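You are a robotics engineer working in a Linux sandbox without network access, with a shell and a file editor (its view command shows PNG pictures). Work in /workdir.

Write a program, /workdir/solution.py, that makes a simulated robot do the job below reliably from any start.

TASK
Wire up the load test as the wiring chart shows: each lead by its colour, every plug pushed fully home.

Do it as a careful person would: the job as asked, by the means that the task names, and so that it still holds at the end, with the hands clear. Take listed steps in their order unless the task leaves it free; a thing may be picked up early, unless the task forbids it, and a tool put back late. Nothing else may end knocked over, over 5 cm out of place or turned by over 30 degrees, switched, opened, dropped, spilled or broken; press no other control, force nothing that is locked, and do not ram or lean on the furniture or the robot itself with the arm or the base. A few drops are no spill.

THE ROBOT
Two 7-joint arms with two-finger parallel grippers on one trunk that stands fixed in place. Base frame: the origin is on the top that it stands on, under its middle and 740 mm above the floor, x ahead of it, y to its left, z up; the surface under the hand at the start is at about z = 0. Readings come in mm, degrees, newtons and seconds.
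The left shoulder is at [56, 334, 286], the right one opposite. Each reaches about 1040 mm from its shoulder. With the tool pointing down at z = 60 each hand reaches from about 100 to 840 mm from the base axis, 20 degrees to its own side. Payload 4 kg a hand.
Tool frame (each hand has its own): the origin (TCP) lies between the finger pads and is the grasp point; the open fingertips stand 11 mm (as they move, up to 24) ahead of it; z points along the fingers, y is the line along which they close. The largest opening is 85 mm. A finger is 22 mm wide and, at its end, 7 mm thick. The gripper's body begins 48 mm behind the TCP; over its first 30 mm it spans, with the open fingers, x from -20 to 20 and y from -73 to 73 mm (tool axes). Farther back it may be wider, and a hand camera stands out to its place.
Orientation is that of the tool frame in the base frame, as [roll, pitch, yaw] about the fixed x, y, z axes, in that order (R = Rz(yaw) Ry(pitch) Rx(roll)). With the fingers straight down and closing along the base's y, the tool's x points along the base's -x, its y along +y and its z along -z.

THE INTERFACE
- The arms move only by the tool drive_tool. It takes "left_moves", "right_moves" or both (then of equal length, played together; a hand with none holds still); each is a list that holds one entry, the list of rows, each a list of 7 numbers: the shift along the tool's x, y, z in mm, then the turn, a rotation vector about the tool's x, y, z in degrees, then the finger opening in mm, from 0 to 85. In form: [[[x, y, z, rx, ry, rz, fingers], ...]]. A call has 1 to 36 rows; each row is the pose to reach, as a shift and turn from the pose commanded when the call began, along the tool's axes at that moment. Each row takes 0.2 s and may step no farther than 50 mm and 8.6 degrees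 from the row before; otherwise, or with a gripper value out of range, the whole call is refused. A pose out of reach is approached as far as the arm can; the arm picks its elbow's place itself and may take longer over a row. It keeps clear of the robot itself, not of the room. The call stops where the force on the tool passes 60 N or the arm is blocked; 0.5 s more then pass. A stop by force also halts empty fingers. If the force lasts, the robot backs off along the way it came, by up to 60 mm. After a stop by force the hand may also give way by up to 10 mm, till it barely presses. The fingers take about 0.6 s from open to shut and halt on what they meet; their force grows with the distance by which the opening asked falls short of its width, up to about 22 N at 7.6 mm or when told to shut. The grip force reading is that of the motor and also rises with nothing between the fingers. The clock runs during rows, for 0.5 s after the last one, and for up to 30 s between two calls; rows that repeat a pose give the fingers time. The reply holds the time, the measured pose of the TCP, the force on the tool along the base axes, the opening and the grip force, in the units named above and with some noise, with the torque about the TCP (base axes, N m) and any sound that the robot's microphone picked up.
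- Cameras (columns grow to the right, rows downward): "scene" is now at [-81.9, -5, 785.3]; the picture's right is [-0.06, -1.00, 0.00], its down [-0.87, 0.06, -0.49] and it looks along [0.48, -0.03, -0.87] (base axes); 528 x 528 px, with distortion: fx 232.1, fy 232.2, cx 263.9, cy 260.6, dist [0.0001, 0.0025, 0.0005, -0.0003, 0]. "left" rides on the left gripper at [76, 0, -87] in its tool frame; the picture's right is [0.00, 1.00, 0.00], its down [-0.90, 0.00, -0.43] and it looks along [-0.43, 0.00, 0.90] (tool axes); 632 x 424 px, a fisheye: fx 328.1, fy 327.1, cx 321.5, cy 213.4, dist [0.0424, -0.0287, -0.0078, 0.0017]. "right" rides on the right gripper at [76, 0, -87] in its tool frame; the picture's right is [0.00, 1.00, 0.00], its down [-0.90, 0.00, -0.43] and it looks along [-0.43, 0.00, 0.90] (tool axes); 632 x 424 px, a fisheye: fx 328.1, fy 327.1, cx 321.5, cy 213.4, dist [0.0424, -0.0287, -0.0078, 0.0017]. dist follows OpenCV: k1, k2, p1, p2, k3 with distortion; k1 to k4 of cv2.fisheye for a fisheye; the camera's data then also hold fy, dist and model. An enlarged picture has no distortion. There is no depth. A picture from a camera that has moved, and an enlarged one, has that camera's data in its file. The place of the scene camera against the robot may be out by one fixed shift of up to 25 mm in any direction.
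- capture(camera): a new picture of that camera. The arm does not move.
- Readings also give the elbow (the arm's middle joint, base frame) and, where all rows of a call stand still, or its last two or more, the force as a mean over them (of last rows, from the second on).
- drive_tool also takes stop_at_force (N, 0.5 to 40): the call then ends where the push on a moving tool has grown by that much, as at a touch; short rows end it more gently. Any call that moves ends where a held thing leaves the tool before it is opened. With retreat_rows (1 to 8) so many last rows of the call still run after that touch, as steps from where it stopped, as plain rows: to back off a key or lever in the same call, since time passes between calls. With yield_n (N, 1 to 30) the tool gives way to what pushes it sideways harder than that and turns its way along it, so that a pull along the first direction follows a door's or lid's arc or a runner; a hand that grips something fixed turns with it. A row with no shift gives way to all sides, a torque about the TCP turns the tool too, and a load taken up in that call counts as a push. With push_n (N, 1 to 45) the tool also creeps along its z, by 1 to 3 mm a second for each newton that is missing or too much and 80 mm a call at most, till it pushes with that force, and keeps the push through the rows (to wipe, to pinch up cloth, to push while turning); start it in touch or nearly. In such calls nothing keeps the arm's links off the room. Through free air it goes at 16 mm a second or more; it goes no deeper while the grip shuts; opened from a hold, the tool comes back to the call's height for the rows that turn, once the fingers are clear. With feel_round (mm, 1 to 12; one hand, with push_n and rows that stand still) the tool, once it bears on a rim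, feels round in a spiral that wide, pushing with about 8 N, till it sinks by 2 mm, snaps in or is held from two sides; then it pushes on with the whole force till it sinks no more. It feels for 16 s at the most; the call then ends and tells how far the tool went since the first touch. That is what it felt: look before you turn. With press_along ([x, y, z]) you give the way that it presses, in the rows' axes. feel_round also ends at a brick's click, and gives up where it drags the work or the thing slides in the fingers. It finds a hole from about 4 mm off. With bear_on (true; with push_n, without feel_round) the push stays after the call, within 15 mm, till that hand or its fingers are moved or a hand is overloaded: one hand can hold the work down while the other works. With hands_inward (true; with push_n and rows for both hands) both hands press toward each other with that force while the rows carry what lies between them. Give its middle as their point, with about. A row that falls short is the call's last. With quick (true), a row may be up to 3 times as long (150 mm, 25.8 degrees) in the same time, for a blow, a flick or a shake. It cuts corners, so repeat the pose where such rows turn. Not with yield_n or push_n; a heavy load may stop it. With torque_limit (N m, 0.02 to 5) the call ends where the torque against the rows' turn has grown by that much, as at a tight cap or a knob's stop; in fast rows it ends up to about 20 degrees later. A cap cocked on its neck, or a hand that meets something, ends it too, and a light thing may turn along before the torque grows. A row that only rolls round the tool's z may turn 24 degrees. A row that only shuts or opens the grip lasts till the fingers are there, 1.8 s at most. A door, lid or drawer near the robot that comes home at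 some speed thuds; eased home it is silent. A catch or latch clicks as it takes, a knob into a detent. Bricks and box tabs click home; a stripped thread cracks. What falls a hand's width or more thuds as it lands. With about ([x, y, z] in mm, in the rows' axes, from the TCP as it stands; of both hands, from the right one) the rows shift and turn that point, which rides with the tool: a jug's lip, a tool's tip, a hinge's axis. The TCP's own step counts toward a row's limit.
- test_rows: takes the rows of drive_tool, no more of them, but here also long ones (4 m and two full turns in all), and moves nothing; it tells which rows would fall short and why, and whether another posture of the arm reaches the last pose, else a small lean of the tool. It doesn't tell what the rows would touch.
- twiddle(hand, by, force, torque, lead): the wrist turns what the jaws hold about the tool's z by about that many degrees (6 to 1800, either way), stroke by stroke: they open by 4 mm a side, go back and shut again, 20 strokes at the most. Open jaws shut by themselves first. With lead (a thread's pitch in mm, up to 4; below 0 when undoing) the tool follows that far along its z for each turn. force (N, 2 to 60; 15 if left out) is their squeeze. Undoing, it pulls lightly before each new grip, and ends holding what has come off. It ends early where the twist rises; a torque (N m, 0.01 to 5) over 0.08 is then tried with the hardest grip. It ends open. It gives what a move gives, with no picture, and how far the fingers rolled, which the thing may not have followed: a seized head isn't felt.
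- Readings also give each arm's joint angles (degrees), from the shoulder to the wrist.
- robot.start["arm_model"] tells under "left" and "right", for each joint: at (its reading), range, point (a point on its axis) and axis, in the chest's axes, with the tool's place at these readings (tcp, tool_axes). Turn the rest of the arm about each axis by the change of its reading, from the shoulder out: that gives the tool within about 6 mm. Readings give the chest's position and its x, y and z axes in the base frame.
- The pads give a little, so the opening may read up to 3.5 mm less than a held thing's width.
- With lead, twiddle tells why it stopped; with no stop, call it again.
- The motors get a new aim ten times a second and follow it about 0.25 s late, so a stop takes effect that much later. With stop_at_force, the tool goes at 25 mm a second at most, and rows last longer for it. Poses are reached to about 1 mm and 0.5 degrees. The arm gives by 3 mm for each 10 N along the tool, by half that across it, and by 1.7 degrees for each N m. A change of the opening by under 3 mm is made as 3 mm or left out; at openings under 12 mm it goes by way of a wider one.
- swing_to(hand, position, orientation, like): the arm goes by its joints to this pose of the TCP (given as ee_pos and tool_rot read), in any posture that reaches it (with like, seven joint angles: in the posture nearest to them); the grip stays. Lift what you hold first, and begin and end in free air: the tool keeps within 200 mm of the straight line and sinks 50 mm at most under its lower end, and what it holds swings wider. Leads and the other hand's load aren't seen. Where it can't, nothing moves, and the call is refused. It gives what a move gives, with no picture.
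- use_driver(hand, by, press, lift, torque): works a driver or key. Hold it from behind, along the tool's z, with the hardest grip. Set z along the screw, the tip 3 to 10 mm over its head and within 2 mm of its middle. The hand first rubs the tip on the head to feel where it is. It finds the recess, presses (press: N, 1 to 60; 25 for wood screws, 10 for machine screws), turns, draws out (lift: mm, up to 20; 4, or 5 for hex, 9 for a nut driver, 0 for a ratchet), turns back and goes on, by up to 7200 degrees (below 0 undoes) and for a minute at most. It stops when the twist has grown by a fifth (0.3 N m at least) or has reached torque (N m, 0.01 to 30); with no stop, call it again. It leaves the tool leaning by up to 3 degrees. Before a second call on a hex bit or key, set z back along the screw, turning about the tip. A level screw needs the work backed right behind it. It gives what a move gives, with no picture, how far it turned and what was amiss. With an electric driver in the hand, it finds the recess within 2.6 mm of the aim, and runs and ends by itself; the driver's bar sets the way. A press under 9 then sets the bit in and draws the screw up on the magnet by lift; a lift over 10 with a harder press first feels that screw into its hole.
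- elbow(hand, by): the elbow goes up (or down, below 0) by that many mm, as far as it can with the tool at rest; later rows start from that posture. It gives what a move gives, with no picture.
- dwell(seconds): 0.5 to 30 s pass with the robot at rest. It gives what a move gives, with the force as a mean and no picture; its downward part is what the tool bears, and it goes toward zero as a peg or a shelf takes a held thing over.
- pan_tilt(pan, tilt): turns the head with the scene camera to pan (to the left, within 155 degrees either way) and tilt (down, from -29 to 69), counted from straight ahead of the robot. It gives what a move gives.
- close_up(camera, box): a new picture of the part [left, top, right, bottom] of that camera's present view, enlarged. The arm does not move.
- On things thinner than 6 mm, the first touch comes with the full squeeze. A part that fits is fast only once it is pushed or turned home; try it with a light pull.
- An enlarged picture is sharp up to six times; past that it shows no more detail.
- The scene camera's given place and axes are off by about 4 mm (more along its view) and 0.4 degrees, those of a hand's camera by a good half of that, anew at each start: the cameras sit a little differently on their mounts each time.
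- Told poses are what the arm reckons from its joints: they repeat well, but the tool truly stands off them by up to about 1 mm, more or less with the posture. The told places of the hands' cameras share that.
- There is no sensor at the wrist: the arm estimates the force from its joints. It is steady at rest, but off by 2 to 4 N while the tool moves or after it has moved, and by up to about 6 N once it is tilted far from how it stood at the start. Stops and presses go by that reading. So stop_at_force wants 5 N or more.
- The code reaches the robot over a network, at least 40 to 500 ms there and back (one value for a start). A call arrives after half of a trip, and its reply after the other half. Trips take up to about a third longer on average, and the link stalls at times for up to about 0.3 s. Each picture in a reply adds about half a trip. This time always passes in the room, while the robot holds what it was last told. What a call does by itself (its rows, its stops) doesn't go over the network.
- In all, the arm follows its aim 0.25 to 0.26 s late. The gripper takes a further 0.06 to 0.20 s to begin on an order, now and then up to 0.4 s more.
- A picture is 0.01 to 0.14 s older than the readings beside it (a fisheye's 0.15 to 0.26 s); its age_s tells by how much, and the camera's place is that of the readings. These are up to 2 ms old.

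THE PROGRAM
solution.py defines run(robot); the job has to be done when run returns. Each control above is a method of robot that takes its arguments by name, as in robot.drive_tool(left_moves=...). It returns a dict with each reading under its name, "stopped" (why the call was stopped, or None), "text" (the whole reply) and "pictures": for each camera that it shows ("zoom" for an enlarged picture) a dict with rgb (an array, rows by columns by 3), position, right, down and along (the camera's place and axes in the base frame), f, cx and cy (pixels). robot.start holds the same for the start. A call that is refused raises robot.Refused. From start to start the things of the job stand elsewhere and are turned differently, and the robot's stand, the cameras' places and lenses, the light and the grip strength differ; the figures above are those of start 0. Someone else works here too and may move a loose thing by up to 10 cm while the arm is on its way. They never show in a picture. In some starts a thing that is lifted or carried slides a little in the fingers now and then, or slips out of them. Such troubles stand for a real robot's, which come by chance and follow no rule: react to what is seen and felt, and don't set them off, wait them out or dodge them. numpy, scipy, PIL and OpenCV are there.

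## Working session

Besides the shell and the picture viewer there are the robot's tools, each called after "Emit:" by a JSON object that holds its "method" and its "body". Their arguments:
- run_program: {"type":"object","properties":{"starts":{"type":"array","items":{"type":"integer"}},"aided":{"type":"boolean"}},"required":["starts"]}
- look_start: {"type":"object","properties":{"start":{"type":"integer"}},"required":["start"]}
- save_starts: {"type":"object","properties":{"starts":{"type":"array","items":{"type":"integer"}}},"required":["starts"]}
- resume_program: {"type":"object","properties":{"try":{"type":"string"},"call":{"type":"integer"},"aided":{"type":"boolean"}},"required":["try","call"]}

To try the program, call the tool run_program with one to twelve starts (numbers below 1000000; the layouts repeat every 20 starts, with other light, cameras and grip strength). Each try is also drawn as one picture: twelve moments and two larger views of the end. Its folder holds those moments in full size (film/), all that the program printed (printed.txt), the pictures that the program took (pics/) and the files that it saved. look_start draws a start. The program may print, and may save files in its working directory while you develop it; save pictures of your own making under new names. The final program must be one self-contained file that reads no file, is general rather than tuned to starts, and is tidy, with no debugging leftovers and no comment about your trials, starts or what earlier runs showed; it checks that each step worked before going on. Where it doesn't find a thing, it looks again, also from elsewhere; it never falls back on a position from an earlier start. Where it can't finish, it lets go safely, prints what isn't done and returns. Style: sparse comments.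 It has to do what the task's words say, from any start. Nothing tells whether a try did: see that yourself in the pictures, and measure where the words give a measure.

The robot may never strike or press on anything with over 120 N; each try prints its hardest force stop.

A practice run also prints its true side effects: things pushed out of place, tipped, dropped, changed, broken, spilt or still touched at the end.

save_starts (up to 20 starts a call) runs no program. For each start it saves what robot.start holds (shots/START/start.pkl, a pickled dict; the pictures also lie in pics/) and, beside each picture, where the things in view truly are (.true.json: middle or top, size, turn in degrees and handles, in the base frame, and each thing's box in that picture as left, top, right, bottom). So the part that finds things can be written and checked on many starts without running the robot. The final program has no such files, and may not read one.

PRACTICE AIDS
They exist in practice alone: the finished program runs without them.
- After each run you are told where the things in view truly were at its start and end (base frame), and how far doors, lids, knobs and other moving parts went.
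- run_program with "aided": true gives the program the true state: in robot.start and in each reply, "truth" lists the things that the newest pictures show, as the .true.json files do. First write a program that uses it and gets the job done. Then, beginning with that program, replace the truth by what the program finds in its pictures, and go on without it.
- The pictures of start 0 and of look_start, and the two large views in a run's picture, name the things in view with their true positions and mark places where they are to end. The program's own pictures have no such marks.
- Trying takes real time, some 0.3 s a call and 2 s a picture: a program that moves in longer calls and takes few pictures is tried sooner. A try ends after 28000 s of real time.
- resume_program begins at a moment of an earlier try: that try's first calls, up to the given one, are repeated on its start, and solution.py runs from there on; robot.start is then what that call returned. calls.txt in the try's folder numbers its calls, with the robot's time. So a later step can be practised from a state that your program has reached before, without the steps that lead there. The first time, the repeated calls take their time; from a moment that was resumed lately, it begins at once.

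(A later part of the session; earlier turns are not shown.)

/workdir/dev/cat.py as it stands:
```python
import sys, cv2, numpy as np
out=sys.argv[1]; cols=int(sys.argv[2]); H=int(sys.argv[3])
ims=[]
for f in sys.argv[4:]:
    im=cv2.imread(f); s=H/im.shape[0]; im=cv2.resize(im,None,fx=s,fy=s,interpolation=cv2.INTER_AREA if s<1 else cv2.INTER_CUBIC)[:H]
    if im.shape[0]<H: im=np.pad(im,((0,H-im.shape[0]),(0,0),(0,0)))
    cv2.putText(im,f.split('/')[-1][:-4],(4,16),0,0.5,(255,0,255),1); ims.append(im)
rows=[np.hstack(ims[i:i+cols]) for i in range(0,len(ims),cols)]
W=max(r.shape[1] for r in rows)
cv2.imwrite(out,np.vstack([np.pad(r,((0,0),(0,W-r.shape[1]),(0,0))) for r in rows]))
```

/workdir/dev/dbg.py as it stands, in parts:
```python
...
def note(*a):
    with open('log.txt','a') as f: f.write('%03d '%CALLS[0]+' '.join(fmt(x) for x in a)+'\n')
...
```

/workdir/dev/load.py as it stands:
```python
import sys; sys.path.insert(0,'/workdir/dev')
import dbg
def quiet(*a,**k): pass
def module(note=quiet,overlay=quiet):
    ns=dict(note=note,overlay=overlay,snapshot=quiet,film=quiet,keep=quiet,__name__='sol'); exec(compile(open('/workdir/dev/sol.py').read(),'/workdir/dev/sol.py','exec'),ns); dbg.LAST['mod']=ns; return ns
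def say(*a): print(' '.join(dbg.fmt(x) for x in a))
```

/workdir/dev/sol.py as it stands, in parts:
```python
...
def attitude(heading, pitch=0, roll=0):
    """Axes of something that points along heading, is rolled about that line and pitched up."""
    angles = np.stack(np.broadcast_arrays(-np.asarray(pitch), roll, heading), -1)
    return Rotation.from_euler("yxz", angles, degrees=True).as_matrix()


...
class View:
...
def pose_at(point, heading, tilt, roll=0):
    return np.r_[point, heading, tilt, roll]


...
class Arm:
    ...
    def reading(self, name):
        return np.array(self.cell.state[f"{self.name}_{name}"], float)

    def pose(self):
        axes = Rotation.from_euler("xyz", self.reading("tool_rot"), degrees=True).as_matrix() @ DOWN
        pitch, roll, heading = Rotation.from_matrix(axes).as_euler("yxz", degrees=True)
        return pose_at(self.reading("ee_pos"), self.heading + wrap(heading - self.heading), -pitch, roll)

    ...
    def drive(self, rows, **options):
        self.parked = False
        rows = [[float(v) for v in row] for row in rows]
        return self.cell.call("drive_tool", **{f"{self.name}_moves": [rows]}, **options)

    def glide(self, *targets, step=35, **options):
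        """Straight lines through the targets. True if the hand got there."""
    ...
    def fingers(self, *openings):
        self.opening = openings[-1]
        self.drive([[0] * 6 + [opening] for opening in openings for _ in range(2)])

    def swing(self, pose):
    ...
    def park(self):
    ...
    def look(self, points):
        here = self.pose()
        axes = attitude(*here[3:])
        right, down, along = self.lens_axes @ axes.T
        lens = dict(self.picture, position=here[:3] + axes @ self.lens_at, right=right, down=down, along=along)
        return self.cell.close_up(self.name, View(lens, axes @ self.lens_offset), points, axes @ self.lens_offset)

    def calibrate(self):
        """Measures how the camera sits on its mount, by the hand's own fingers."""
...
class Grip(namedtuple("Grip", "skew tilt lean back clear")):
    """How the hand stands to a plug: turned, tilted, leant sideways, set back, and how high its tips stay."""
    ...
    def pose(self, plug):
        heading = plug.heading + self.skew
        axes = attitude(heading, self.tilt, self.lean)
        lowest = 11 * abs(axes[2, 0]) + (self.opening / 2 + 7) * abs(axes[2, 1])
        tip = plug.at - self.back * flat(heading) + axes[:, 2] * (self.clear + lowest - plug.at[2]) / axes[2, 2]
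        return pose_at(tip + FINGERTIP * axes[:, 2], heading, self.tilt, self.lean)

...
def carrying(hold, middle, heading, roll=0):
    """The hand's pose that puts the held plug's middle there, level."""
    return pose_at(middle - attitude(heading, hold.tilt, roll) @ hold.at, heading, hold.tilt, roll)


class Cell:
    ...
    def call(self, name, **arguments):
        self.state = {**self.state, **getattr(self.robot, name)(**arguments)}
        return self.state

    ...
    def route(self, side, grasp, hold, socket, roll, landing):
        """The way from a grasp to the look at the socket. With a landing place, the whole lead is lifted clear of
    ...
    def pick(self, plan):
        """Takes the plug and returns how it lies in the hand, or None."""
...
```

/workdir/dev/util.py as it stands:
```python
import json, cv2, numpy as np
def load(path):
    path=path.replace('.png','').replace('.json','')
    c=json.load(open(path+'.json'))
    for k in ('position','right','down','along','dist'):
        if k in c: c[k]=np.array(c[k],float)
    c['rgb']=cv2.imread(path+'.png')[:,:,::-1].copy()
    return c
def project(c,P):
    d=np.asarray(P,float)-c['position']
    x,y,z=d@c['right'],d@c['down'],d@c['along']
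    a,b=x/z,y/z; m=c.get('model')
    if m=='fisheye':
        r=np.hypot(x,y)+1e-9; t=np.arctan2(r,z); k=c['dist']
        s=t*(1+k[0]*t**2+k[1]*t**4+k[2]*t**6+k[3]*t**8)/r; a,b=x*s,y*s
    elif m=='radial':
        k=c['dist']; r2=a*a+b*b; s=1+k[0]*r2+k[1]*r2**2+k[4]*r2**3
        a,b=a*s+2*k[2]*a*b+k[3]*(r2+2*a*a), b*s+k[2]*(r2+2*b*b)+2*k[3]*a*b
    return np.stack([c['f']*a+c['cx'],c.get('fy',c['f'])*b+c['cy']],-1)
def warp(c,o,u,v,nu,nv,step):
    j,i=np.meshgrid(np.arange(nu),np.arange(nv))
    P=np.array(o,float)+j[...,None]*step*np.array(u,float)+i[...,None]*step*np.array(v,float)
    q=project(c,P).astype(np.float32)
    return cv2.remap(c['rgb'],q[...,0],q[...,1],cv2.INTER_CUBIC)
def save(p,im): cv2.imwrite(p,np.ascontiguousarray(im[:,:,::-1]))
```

```bash
cd /workdir; cut -c1-250 runs/012_start0/log.txt | sed -e 's/^... *//' -e 's/  */ /g'
```

```text
swing refused it found no way there; nothing moved
gap 12 tilt 0 [290.6 -310.3 26.8 0.00 -0.10 -0.30] F [-0.40 1.8 1.1] g 11.6 
[289.7 -310.5 25.8 -0.10 -0.10 -0.30] F [-0.50 1.3 1.1] g 11.6 
[289.8 -310.6 24.4 -0.10 -0.10 -0.30] F [-0.40 1.2 2.8] g 11.6 
[289.8 -310.8 24.4 -0.10 -0.10 -0.20] F [-0.70 2.0 4.7] g 11.6 
[289.8 -310.9 24.4 -0.10 -0.10 -0.20] F [-0.90 2.8 6.1] g 11.9 
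[289.8 -311.0 24.3 0.00 -0.00 -0.20] F [-1.4 4.1 8.9] g 12.2 
[289.8 -311.1 24.3 0.00 -0.00 -0.20] F [-1.6 4.9 10.5] g 12.2 
[289.8 -311.0 24.3 0.00 -0.00 -0.30] F [-1.8 4.3 12.6] g 12.2 
gap 25 tilt 0 [289.9 -310.1 27.3 -0.10 -0.00 0.20] F [-0.40 1.8 0.50] g 24.8 
[289.9 -310.2 26.3 -0.10 -0.00 0.20] F [-0.40 2.7 0.70] g 24.8 
[289.9 -309.8 24.2 -0.10 -0.00 0.20] F [-0.30 2.0 1.0] g 24.8 
[290.0 -310.1 24.0 -0.10 0.00 0.10] F [-0.10 1.8 2.8] g 24.8 
[290.0 -310.2 24.0 -0.10 0.00 0.10] F [-0.40 2.9 4.8] g 24.5 
[290.0 -310.3 23.9 -0.10 0.00 0.10] F [-0.80 4.2 7.6] g 24.8 
[290.0 -310.2 24.0 -0.10 0.00 0.00] F [-0.90 3.4 8.6] g 24.8 
[290.3 -310.8 24.0 -0.10 0.00 0.10] F [-1.2 5.3 11.6] g 25.5 
[290.3 -310.7 24.0 -0.10 0.00 0.10] F [-1.3 4.8 12.7] g 25.2 
gap 25 tilt 16 [290.0 -309.9 28.8 -0.04 16.1 0.19] F [-0.30 2.5 1.4] g 24.8 
[289.9 -309.6 27.7 -0.04 16.1 0.19] F [-1.2 1.7 0.90] g 24.8 
[289.9 -309.9 26.1 -0.04 16.1 0.19] F [-0.70 2.2 1.9] g 24.5 
[289.9 -310.0 26.1 -0.07 16.1 0.10] F [-0.70 2.6 3.5] g 24.5 
[289.9 -310.1 26.1 -0.07 16.1 0.10] F [-1.1 4.0 6.3] g 24.8 
[289.9 -310.2 26.0 -0.07 16.1 0.10] F [-1.4 4.6 7.6] g 24.8 
[289.9 -310.4 26.0 -0.04 16.1 0.19] F [-1.8 5.9 10.3] g 25.2 
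[289.9 -310.3 26.0 -0.07 16.1 0.10] F [-1.7 5.0 11.4] g 25.2 
[290.0 -310.7 26.0 -0.04 16.1 0.19] F [-2.1 5.9 13.9] g 25.5 
gap 85 tilt 0 [290.0 -309.6 13.0 0.30 0.10 0.00] F [0.90 -0.10 1.6] g 85.3 
[289.9 -310.0 11.8 0.30 0.10 0.00] F [0.60 0.20 1.3] g 85.3 
[290.0 -310.3 10.9 0.30 0.10 0.00] F [0.00 0.60 3.0] g 85.3 
[290.0 -310.3 10.9 0.30 0.10 0.00] F [-0.30 1.3 4.9] g 85.3 
[290.0 -310.4 10.8 0.30 0.10 0.00] F [-0.80 2.7 7.7] g 85.7 
[290.0 -310.4 10.8 0.30 0.10 0.00] F [-0.90 3.4 9.2] g 85.7 
[290.0 -310.4 10.8 0.30 0.10 0.00] F [-1.1 2.3 11.2] g 85.7 
[290.0 -310.4 10.8 0.30 0.10 0.00] F [-1.3 3.1 12.7] g 85.7 
pose [289.6 -309.9 60.2 -0.07 16.2 0.10]
lens left [1.00 -2.0 0.59] [0.00 0.00 -0.05]
closely [0.17 -0.42 0.00] 0.72 0.95 at [291.3 -201.4 6.0]
err [0.31 -0.41 0.00]
gripped [0.04 -0.42 0.10 0.28 -0.10 0.00] 11.9
hold ([2.0 -0.00 -22.6] 15.9)
poised [290.1 -196.9 107.6 -35.3 15.8 -0.19] F [-0.70 1.7 0.80] g 11.9 
2 [292.0 -197.1 108.8 -35.3 15.8 -0.19] F [-0.50 1.7 1.0] g 11.9 
4 [294.4 -197.3 108.7 -35.3 15.8 -0.19] F [-0.70 0.70 0.90] g 11.9 
6 [296.7 -197.3 108.2 -35.3 15.8 -0.19] F [-0.10 0.60 0.80] g 11.9 
8 [297.9 -197.7 108.5 -35.3 15.8 -0.19] F [0.10 1.0 0.60] g 11.9 
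10 [300.4 -197.3 108.4 -35.3 15.8 -0.19] F [-0.30 0.90 1.1] g 11.9 
12 [302.5 -197.4 108.3 -35.3 15.8 -0.19] F [0.50 0.40 1.2] g 11.9 
14 [304.5 -197.6 108.2 -35.3 15.8 -0.19] F [0.00 -0.30 1.5] g 11.9 
16 [306.6 -196.9 108.1 -35.3 15.8 -0.19] F [-0.70 -0.30 1.7] g 11.9 
18 [309.0 -197.0 108.0 -35.3 15.8 -0.19] F [-0.30 -0.50 0.80] g 11.9 
20 [310.7 -196.8 108.8 -35.3 15.8 -0.19] F [-0.90 0.40 1.4] g 11.9 
22 [312.9 -197.0 108.7 -35.3 15.8 -0.19] F [-0.60 0.90 1.5] g 11.9 
24 [314.8 -197.2 108.7 -35.3 15.8 -0.19] F [-0.50 1.0 1.5] g 11.9 
26 [316.3 -197.4 108.6 -35.3 15.8 -0.19] F [-0.40 1.0 1.3] g 11.9 
28 [318.2 -197.3 108.2 -35.3 15.8 -0.19] F [-1.0 0.90 1.1] g 11.9 
30 [321.0 -196.7 108.8 -35.3 15.8 -0.19] F [-0.10 1.0 0.50] g 11.9 
32 [322.6 -197.0 108.9 -35.3 15.8 -0.19] F [-0.50 1.8 0.00] g 11.9 
34 [324.5 -197.1 108.5 -35.3 15.8 -0.19] F [0.50 1.8 0.10] g 11.9 
36 [326.4 -197.3 108.9 -35.3 15.8 -0.19] F [-0.60 0.80 0.90] g 11.9 
38 [328.6 -197.3 109.7 -35.3 15.8 -0.19] F [0.00 0.90 1.0] g 11.9 
40 [330.6 -196.5 109.4 -35.3 15.8 -0.19] F [0.20 0.80 0.30] g 11.9 
42 [332.6 -196.7 109.4 -35.3 15.8 -0.19] F [-0.40 0.90 -0.70] g 11.9 
44 [334.5 -196.7 109.3 -35.3 15.8 -0.19] F [-0.30 1.5 0.30] g 11.9 
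46 [336.5 -197.0 109.2 -35.4 15.8 -0.19] F [-2.0 1.2 1.0] g 11.9 
48 [336.7 -197.2 109.1 -35.5 15.6 -0.29] F [-4.4 2.1 1.4] g 11.9 
50 [336.9 -197.1 109.2 -35.7 15.5 -0.39] F [-6.8 2.3 2.1] g 11.9 
52 [337.1 -197.2 109.1 -35.8 15.4 -0.48] F [-9.5 3.5 2.7] g 11.9 
54 [337.3 -197.6 108.9 -35.9 15.2 -0.48] F [-12.0 4.3 3.0] g 11.9 
56 [337.5 -197.7 108.9 -36.1 14.9 -0.58] F [-14.3 5.0 2.9] g 11.9 
58 [338.2 -197.6 109.0 -36.3 14.8 -0.68] F [-16.5 5.0 3.4] g 11.9 
60 [338.8 -198.0 109.3 -36.4 14.8 -0.77] F [-18.4 5.8 5.4] g 11.9 
({'name': 'green plug', 'centre': [322.0, 183.0, 6.0], 'size': [12.0, 12.0, 54.0], 'yaw': 22.0, 'tilt': 90, 'foot_top_z': [0.0, 12.0]} {'name': 'green plug', 'centre': [347.0, -204.0, 88.0], 'size': [12.0, 12.0, 54.0], 'yaw': -9.0, 'tilt': 89, 'f
back [337.9 -197.9 108.9 -36.3 14.9 -0.68] F [-14.4 4.3 3.6] g 11.9 
back [337.7 -198.0 108.7 -36.2 15.1 -0.58] F [-10.9 2.8 2.0] g 11.9 
back [337.4 -198.2 108.6 -35.8 15.3 -0.39] F [-7.5 2.4 1.7] g 11.9 
back [337.0 -198.2 108.3 -35.6 15.6 -0.29] F [-3.4 0.90 0.90] g 11.9 
back [336.1 -197.1 109.5 -35.3 15.8 -0.19] F [0.50 0.70 2.1] g 11.9 
back [333.6 -196.8 109.2 -35.3 15.8 -0.19] F [-0.50 0.40 2.2] g 11.9 
back [330.5 -196.6 109.2 -35.3 15.8 -0.19] F [0.10 -0.50 1.3] g 11.9 
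back [327.2 -196.6 109.3 -35.3 15.8 -0.19] F [-0.10 0.20 1.1] g 11.9 
back [324.4 -197.1 108.8 -35.3 15.8 -0.19] F [0.30 0.90 1.2] g 11.9 
back [321.1 -196.8 109.9 -35.3 15.8 -0.19] F [0.20 0.30 1.1] g 11.9 
back [318.3 -196.6 109.4 -35.3 15.8 -0.19] F [0.00 0.00 0.70] g 11.9 
back [315.4 -196.6 109.5 -35.3 15.8 -0.19] F [0.30 0.00 0.60] g 11.9 
back [312.2 -196.0 109.2 -35.3 15.8 -0.19] F [0.10 0.90 0.90] g 11.9 
back [309.1 -196.8 109.1 -35.3 15.8 -0.19] F [0.40 1.6 1.2] g 11.9 
back [306.2 -196.9 109.1 -35.3 15.8 -0.19] F [1.0 1.2 1.8] g 11.9 
back [303.4 -196.6 109.2 -35.3 15.8 -0.19] F [0.40 1.6 1.0] g 11.9 
back [300.2 -196.4 109.6 -35.3 15.8 -0.19] F [1.0 1.2 1.6] g 11.9 
back [297.2 -196.3 109.6 -35.3 15.8 -0.19] F [-0.30 1.6 1.4] g 11.9 
back [293.7 -195.9 109.5 -35.3 15.8 -0.19] F [0.10 0.90 0.00] g 11.9 
back [290.7 -195.9 109.3 -35.3 15.8 -0.19] F [-0.10 1.7 0.50] g 11.9 
back [288.8 -195.8 109.4 -35.3 15.8 -0.19] F [-0.20 2.4 0.80] g 11.9 
back [288.8 -195.8 109.3 -35.3 15.8 -0.19] F [-0.30 2.3 0.90] g 11.9 
({'name': 'green plug', 'centre': [322.0, 183.0, 6.0], 'size': [12.0, 12.0, 54.0], 'yaw': 21.0, 'tilt': 90, 'foot_top_z': [0.0, 12.0]} {'name': 'green plug', 'centre': [298.0, -202.0, 88.0], 'size': [12.0, 12.0, 54.0], 'yaw': -13.0, 'tilt': 90, '
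real 232.3
```

```bash
cd /workdir; awk '($1>=4 && $1<=7) || ($1>=46 && $1<=66)' runs/012_start0/moves.txt | sed -e 's/F\[[^]]*\]//' -e 's/  */ /g' | cut -c1-260
```

```text
004 13 swing r [420.2 -395.4 492.2] g29.9 q[ 14 -12 10 90 16 75 150] el[ -27 -358 696] 
006 19 drive l [290.5 -309.0 37.7] g11.6 q[ 62 68 -24 43 24 72 99] el[245 -13 442] 
007 20 drive l [290.6 -310.3 26.8] g11.6 q[ 62 69 -24 44 24 70 99] el[247 -15 437] 
046 67 drive l [290.0 -310.4 10.8] g85.7 q[ 62 70 -24 44 24 69 99] el[247 -18 429] 
047 68 drive l [290.0 -310.0 27.6] g85.3 q[ 62 69 -24 43 24 70 99] el[246 -15 439] 
048 69 drive l [289.6 -309.9 60.2] g11.6 q[ 71 62 -16 52 33 66 87] el[185 -20 479] 
050 71 drive l [276.1 -310.2 200.0] g11.6 q[ 72 55 -18 41 31 83 93] el[167 1 526] 
051 75 swing l [419.8 395.3 492.1] g11.6 q[ 15 -12 10 91 17 75 150] el[-27 359 696] 
052 77 drive l [420.2 395.1 491.8] g85.3 q[ 15 -12 10 91 17 75 150] el[-27 359 696] 
054 79 drive l [420.2 395.1 491.8] g29.9 q[ 15 -12 10 91 17 75 150] el[-27 359 696] 
055 80 swing l [420.2 395.1 491.8] g29.9 q[ 15 -12 10 91 17 75 150] el[-27 359 696] 
056 95 swing l [289.9 -170.4 190.1] g29.9 q[ 56 29 -7 92 -4 43 -151] el[179 160 652] 
057 97 drive l [289.3 -169.6 94.2] g23.1 q[ 55 38 -8 98 -4 29 -150] el[209 118 618] 
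059 99 drive l [291.0 -182.6 50.8] g23.1 q[ 57 43 -7 97 -4 24 -150] el[220 89 592] 
060 100 drive l [290.8 -190.3 27.1] g23.1 q[ 58 46 -6 97 -5 22 -150] el[225 74 575] {'stop_at_force': 10} 
061 102 drive l [290.8 -190.3 27.2] g11.9 q[ 58 46 -6 97 -5 22 -150] el[225 74 575] 
062 105 drive l [289.9 -197.2 107.6] g11.9 q[ 105 51 60 93 -50 49 -175] el[-18 4 541] ["left hand out of reach, approached as far as the arm can: row 13 (row 13: the arm would meet the robot's body; short by 2.0 mm and 4.0 degrees)"]
064 106 drive l [290.1 -196.9 107.7] g11.9 q[ 104 51 60 93 -50 49 -175] el[-18 5 540] ["left hand out of reach, approached as far as the arm can: row 1 (row 1: the arm would meet the robot's body; short by 9.0 mm and 5.0 degrees)"]
065 106 drive l [290.1 -196.9 107.6] g11.9 q[ 104 51 60 93 -50 49 -175] el[-18 5 540] ["left hand out of reach, approached as far as the arm can: row 1 (row 1: the arm would meet the robot's body; short by 10.0 mm and 6.0 degrees)"]
066 108 drive l [292.0 -197.1 108.8] g11.9 q[ 104 51 60 92 -50 49 -175] el[-16 4 540] 
```

```bash
cd /workdir; cat > dev/exp4.py <<'E'
import numpy as np, dbg
def go(ns,robot):
    globals().update({k:v for k,v in ns.items() if not k.startswith('__')})
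    c=Cell(robot); L,R=c.arms
    for arm in c.arms:
        here=arm.pose(); arm.glide(np.r_[min(here[0],420),here[1],420,here[3:]]); arm.park()
    def step(arm,d,n=3,**kw):
        A=attitude(*arm.pose()[3:])@DOWN
        return arm.drive([[*(np.array(d,float)@A),0,0,0,arm.opening]]*n,**kw)
    def rep(tag,arm):
        t=c.state['text']; p=arm.pose(); note(tag,p[:3],p[4],'F',arm.reading('wrist_force'),'SNAP' if 'snap' in t else '', c.state['stopped'] and c.state['stopped'][:40] or '')
    def truth(col):
        R.look(box(R.pose()[:3],30,30,30)); note([(t['centre'],t['tilt']) for t in dbg.LAST['truth'] if col+' plug' in t['name'] or 'supply' in t['name']])
    c.sockets=np.array([[368,y,36.] for y in (309,261,175,133,73,31,-53,-101,-211,-259)]); sock=c.sockets[0]
    R.calibrate(); R.park()
    plug=Plug('red',np.array([299,-130,6.]),-90,1); grip=Grip(0,16,0,2.5,1)
    plan=Plan(0,R,plug,grip,0,0,None)
    hold=c.pick(plan); note('hold',hold)
    R.glide(*c.route(-1,R.pose(),hold,0,0,np.array([70,100,0.])),step=20)
    truth('red')
    R.glide(carrying(hold,sock-38*X,0),step=10); R.glide(carrying(hold,sock-32*X,0)); rep('poised',R)
    for k in range(22):
        step(R,(3,0,0)); rep('%d'%(3*k+3),R)
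        if R.reading('wrist_force')[0]<-46: break
    truth('red')
    for k in range(18):
        step(R,(-5,0,0)); rep('back',R)
    truth('red')
    R.fingers(24)
E
```

```text
(no output)
```

Emit:
{"method": "run_program", "body": {"starts": [0], "aided": true}}

```text
start 0: the program ran to its end; ended at 114 s after 67 calls; force stops 0; side effects: none; picture: runs/013_start0/film.png
truly, at the start (base frame, mm): red test lead middle [301.0, 82.0, 3.0]; red plug middle [312.0, 297.0, 6.0], turned 144.0 degrees; red plug middle [299.0, -133.0, 6.0], turned -93.0 degrees; black test lead middle [175.0, 86.0, 3.0]; black plug middle [144.0, 297.0, 6.0], turned -158.0 degrees; black plug middle [229.0, -122.0, 6.0], turned -49.0 degrees; yellow test lead middle [161.0, -71.0, 2.0]; yellow plug middle [119.0, 138.0, 6.0], turned -148.0 degrees; yellow plug middle [207.0, -279.0, 6.0], turned -84.0 degrees; green test lead middle [310.0, 12.0, 2.0]; green plug middle [326.0, 226.0, 6.0], turned 62.0 degrees; green plug middle [291.0, -201.0, 6.0], turned -161.0 degrees; blue test lead middle [207.0, 27.0, 3.0]; blue plug middle [264.0, 233.0, 6.0], turned 45.0 degrees; blue plug middle [143.0, -178.0, 6.0], turned -108.0 degrees; dummy load middle [423.0, -235.0, 55.0], turned -90.0 degrees
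truly, at the end (base frame, mm): red test lead middle [103.0, 282.0, 3.0]; red plug middle [84.0, 120.0, 6.0], turned 5.0 degrees; red plug middle [273.0, 320.0, 6.0], turned -17.0 degrees; black test lead middle [175.0, 85.0, 3.0]; black plug middle [144.0, 297.0, 6.0], turned -8.0 degrees; black plug middle [229.0, -122.0, 6.0], turned -10.0 degrees; yellow test lead middle [161.0, -71.0, 2.0]; yellow plug middle [119.0, 139.0, 6.0], turned 165.0 degrees; yellow plug middle [207.0, -279.0, 6.0], turned -64.0 degrees; green test lead middle [236.0, 2.0, 9.0]; green plug middle [298.0, 141.0, 6.0], turned -57.0 degrees; green plug middle [349.0, -14.0, 9.0], turned -38.0 degrees; blue test lead middle [207.0, 27.0, 3.0]; blue plug middle [264.0, 233.0, 6.0], turned 41.0 degrees; blue plug middle [143.0, -178.0, 6.0], turned -101.0 degrees; battery cell middle [259.0, 430.0, 13.0], turned -90.0 degrees
```

```bash
cd /workdir; cut -c1-250 runs/013_start0/log.txt | sed -e 's/^... *//' -e 's/  */ /g'
```

```text
lens right [nan nan nan] [nan nan nan]
lens right [nan nan nan] [nan nan nan]
lens right [nan nan nan] [nan nan nan]
closely [0.19 -3.7 0.00] -2.5 0.99 at [299.1 -136.7 6.0]
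err [0.06 -3.7 0.00]
gripped [-0.07 -0.02 0.30 -0.01 -0.20 -0.10] 11.9
hold ([2.4 0.00 -22.9] 15.8)
(((90.0 118.0 6.0) 90) ((310.0 308.0 41.0) 90) ((423.0 285.0 58.0) 0))
poised [327.3 309.0 57.5] 16.0 F [0.40 0.00 1.6] 
3 [330.1 308.8 57.1] 16.1 F [0.20 -0.10 1.4] 
6 [333.4 308.6 57.3] 16.1 F [0.40 0.00 1.5] 
9 [336.0 308.6 57.2] 16.0 F [-0.70 1.2 0.70] 
12 [338.0 309.3 57.2] 15.8 F [-2.0 1.5 0.70] 
15 [339.2 309.1 57.4] 15.7 F [-3.6 1.3 0.50] 
18 [343.6 309.2 57.2] 15.8 F [-2.7 1.2 1.1] 
21 [344.3 309.2 57.4] 15.6 F [-5.2 0.30 0.80] 
24 [345.1 309.2 57.4] 15.4 F [-8.3 -0.50 1.7] 
27 [345.7 309.2 57.5] 15.3 F [-11.0 -1.8 3.5] 
30 [346.6 309.4 57.6] 15.2 F [-13.5 -2.7 4.7] 
33 [350.8 309.4 57.7] 15.2 F [-12.8 -1.7 4.0] SNAP 
36 [350.9 309.4 57.7] 15.0 F [-16.2 -3.2 3.9] 
39 [351.0 309.5 57.8] 14.9 F [-19.8 -4.8 5.9] 
42 [351.5 309.9 57.7] 14.6 F [-21.3 -4.7 5.2] 
45 [351.9 310.1 57.7] 14.4 F [-24.2 -5.6 6.0] 
48 [352.0 310.1 57.8] 14.1 F [-27.9 -7.3 6.7] 
51 [352.4 310.3 57.7] 13.9 F [-28.9 -8.1 7.5] 
54 [352.6 310.4 57.8] 13.4 F [-29.9 -10.5 9.3] 
57 [352.8 310.5 57.9] 12.9 F [-30.5 -11.4 10.4] 
60 [352.9 310.4 58.2] 12.4 F [-31.1 -12.7 11.4] 
63 [353.0 310.3 58.3] 11.9 F [-2.2 0.10 2.4] stopped in row 3 (right hand): the arm w
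66 [353.1 310.3 58.4] 11.7 F [-5.3 -1.2 3.6] 
(((86.0 123.0 6.0) 90) ((358.0 310.0 37.0) 88) ((424.0 285.0 58.0) 0))
back [352.9 310.2 58.2] 12.1 F [1.5 0.80 1.5] 
back [351.9 310.3 58.1] 12.4 F [6.5 2.2 0.50] 
back [340.2 310.3 58.2] 11.8 F [-0.70 -0.60 3.2] 
back [336.6 310.7 58.6] 11.9 F [1.0 -0.10 1.7] 
back [331.3 310.5 57.7] 11.9 F [0.70 0.20 1.8] 
back [326.4 310.6 57.8] 11.9 F [0.80 -1.1 1.6] 
back [321.2 310.3 57.5] 11.9 F [1.1 -1.1 1.9] 
back [315.8 310.4 57.7] 11.9 F [1.2 -1.2 1.4] 
back [311.1 310.8 58.4] 11.9 F [1.0 -0.60 0.90] 
back [306.4 310.7 57.9] 11.9 F [0.90 -0.80 1.1] 
back [300.8 310.7 57.6] 11.9 F [0.70 -0.80 1.5] 
back [296.7 310.7 58.2] 11.9 F [1.0 -0.80 1.6] 
back [291.1 311.1 58.1] 11.9 F [0.80 -1.1 1.7] 
back [286.2 310.6 57.5] 11.9 F [0.70 -1.7 1.4] 
back [281.0 310.9 57.6] 11.9 F [1.3 -1.0 1.5] 
back [276.3 310.9 58.2] 11.9 F [0.60 -0.40 1.6] 
back [270.9 311.1 58.0] 11.9 F [0.10 -0.40 0.80] 
back [266.0 310.4 57.8] 11.9 F [-0.10 -0.50 0.70] 
(((84.0 120.0 6.0) 90) ((271.0 310.0 36.0) 89))
real 211.2
```

```bash
cd /workdir; ls runs/013_start0/pics | grep png | head; cd runs; python ../dev/cat.py ../dev/v.png 4 300 $(ls 013_start0/pics/*zoom.png | head -3) $(ls 010_start41/pics/*zoom.png | head -4) 010_start42/t279.jpg
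```

```text
000_left.png
000_right.png
000_scene.png
008_zoom.png
010_zoom.png
013_zoom.png
020_zoom.png
030_zoom.png
060_zoom.png
083_zoom.png
```

View /workdir/dev/v.png

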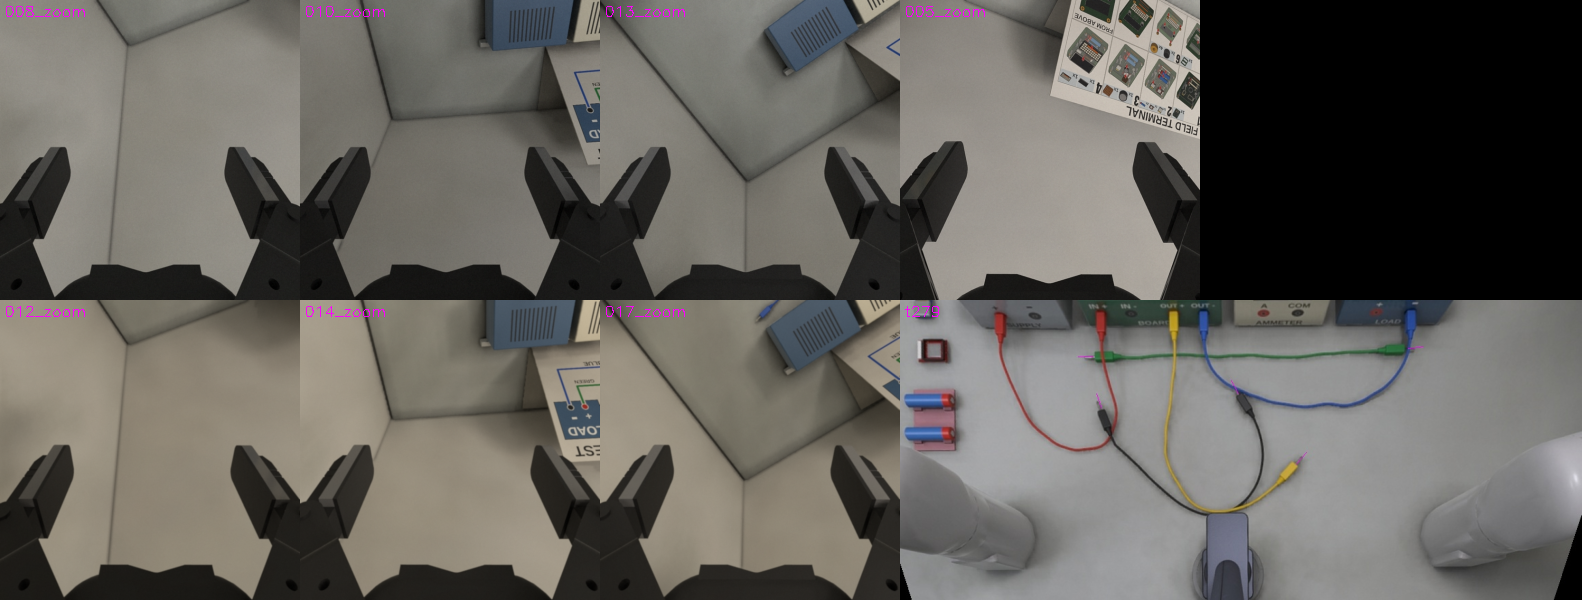

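```bash
cd /workdir; cat > dev/exp4.py <<'E'
import numpy as np, dbg
def go(ns,robot):
    globals().update({k:v for k,v in ns.items() if not k.startswith('__')})
    c=Cell(robot); L,R=c.arms
    for arm in c.arms:
        here=arm.pose(); arm.glide(np.r_[min(here[0],420),here[1],420,here[3:]]); arm.park()
    L.swing(pose_at((300,-20,200),0,10)); L.glide(pose_at((290,-60,160),100,10),pose_at((270,-120,140),160,35)); note(L.pose())
    c.call('capture',camera='left')
    L.glide(pose_at((250,-160,110),130,40)); note(L.pose())
    c.call('capture',camera='left')
E
```

```text
(no output)
```

Emit:
{"method": "run_program", "body": {"starts": [0]}}

```text
start 0: the program ran to its end; ended at 24 s after 9 calls; force stops 0; side effects: none; picture: runs/014_start0/film.png
truly, at the start (base frame, mm): red test lead middle [301.0, 82.0, 3.0]; red plug middle [312.0, 297.0, 6.0], turned 144.0 degrees; red plug middle [299.0, -133.0, 6.0], turned -93.0 degrees; black test lead middle [175.0, 86.0, 3.0]; black plug middle [144.0, 297.0, 6.0], turned -158.0 degrees; black plug middle [229.0, -122.0, 6.0], turned -49.0 degrees; yellow test lead middle [161.0, -71.0, 2.0]; yellow plug middle [119.0, 138.0, 6.0], turned -148.0 degrees; yellow plug middle [207.0, -279.0, 6.0], turned -84.0 degrees; green test lead middle [310.0, 12.0, 2.0]; green plug middle [326.0, 226.0, 6.0], turned 62.0 degrees; green plug middle [291.0, -201.0, 6.0], turned -161.0 degrees; blue test lead middle [207.0, 27.0, 3.0]; blue plug middle [264.0, 233.0, 6.0], turned 45.0 degrees; blue plug middle [143.0, -178.0, 6.0], turned -108.0 degrees; dummy load middle [423.0, -235.0, 55.0], turned -90.0 degrees
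truly, at the end (base frame, mm): red test lead middle [301.0, 82.0, 3.0]; red plug middle [312.0, 297.0, 6.0], turned 144.0 degrees; red plug middle [299.0, -133.0, 6.0], turned -93.0 degrees; black test lead middle [175.0, 86.0, 3.0]; black plug middle [144.0, 297.0, 6.0], turned -158.0 degrees; black plug middle [229.0, -122.0, 6.0], turned -49.0 degrees; yellow test lead middle [161.0, -71.0, 2.0]; yellow plug middle [119.0, 138.0, 6.0], turned -148.0 degrees; yellow plug middle [207.0, -279.0, 6.0], turned -84.0 degrees; green test lead middle [310.0, 12.0, 2.0]; green plug middle [326.0, 226.0, 6.0], turned 62.0 degrees; green plug middle [291.0, -201.0, 6.0], turned -161.0 degrees; blue test lead middle [207.0, 27.0, 3.0]; blue plug middle [264.0, 233.0, 6.0], turned 45.0 degrees; blue plug middle [143.0, -178.0, 6.0], turned -108.0 degrees; dummy load middle [423.0, -235.0, 55.0], turned -90.0 degrees
```

```bash
cd /workdir; cat runs/014_start0/log.txt; ls runs/014_start0/pics; cd runs/014_start0/pics; python ../../../dev/cat.py ../../../dev/v.png 2 424 $(ls *left.png | tail -2)
```

```text
006 [269.7 -119.9 139.8 159.9 35.2 -0.08]
008 [252.0 -158.2 112.8 131.7 39.6 0.15]
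009 real 27.0
000_left.json
000_left.png
000_right.json
000_right.png
000_scene.json
000_scene.png
010_left.json
010_left.png
012_left.json
012_left.png
```

View /workdir/dev/v.png

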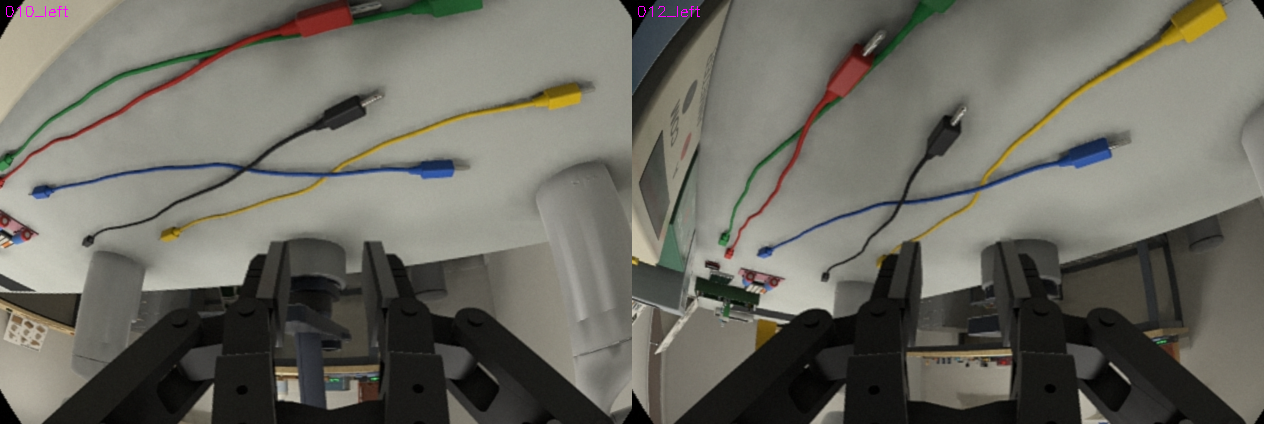

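```bash
cd /workdir; python - <<'E'
import sys; sys.path.insert(0,'dev')
from util import load as L
from load import *
globals().update({k:v for k,v in module(say).items() if not k.startswith('__')})
v=View(L('runs/014_start0/pics/010_left'))
im=cv2.resize(np.uint8(v.rgb)[220:424,240:400,::-1],None,fx=4,fy=4,interpolation=cv2.INTER_CUBIC)
for h in (0,50,100,150,200):
    x=-82+179*(785-h)/785; y=31*(785-h)/785
    for yy in(-y,y):
        p=(v.project(np.array([x,yy,h]))-(240,220))*4; cv2.circle(im,tuple(int(a) for a in p),4,(255,0,255),-1); cv2.putText(im,str(h),tuple(int(a)+4 for a in p),0,.5,(0,255,255))
cv2.imwrite('dev/v.png',cv2.resize(im[::-1,::-1][::-1,::-1],None,fx=.7,fy=.7))
E
```

```text
(no output)
```

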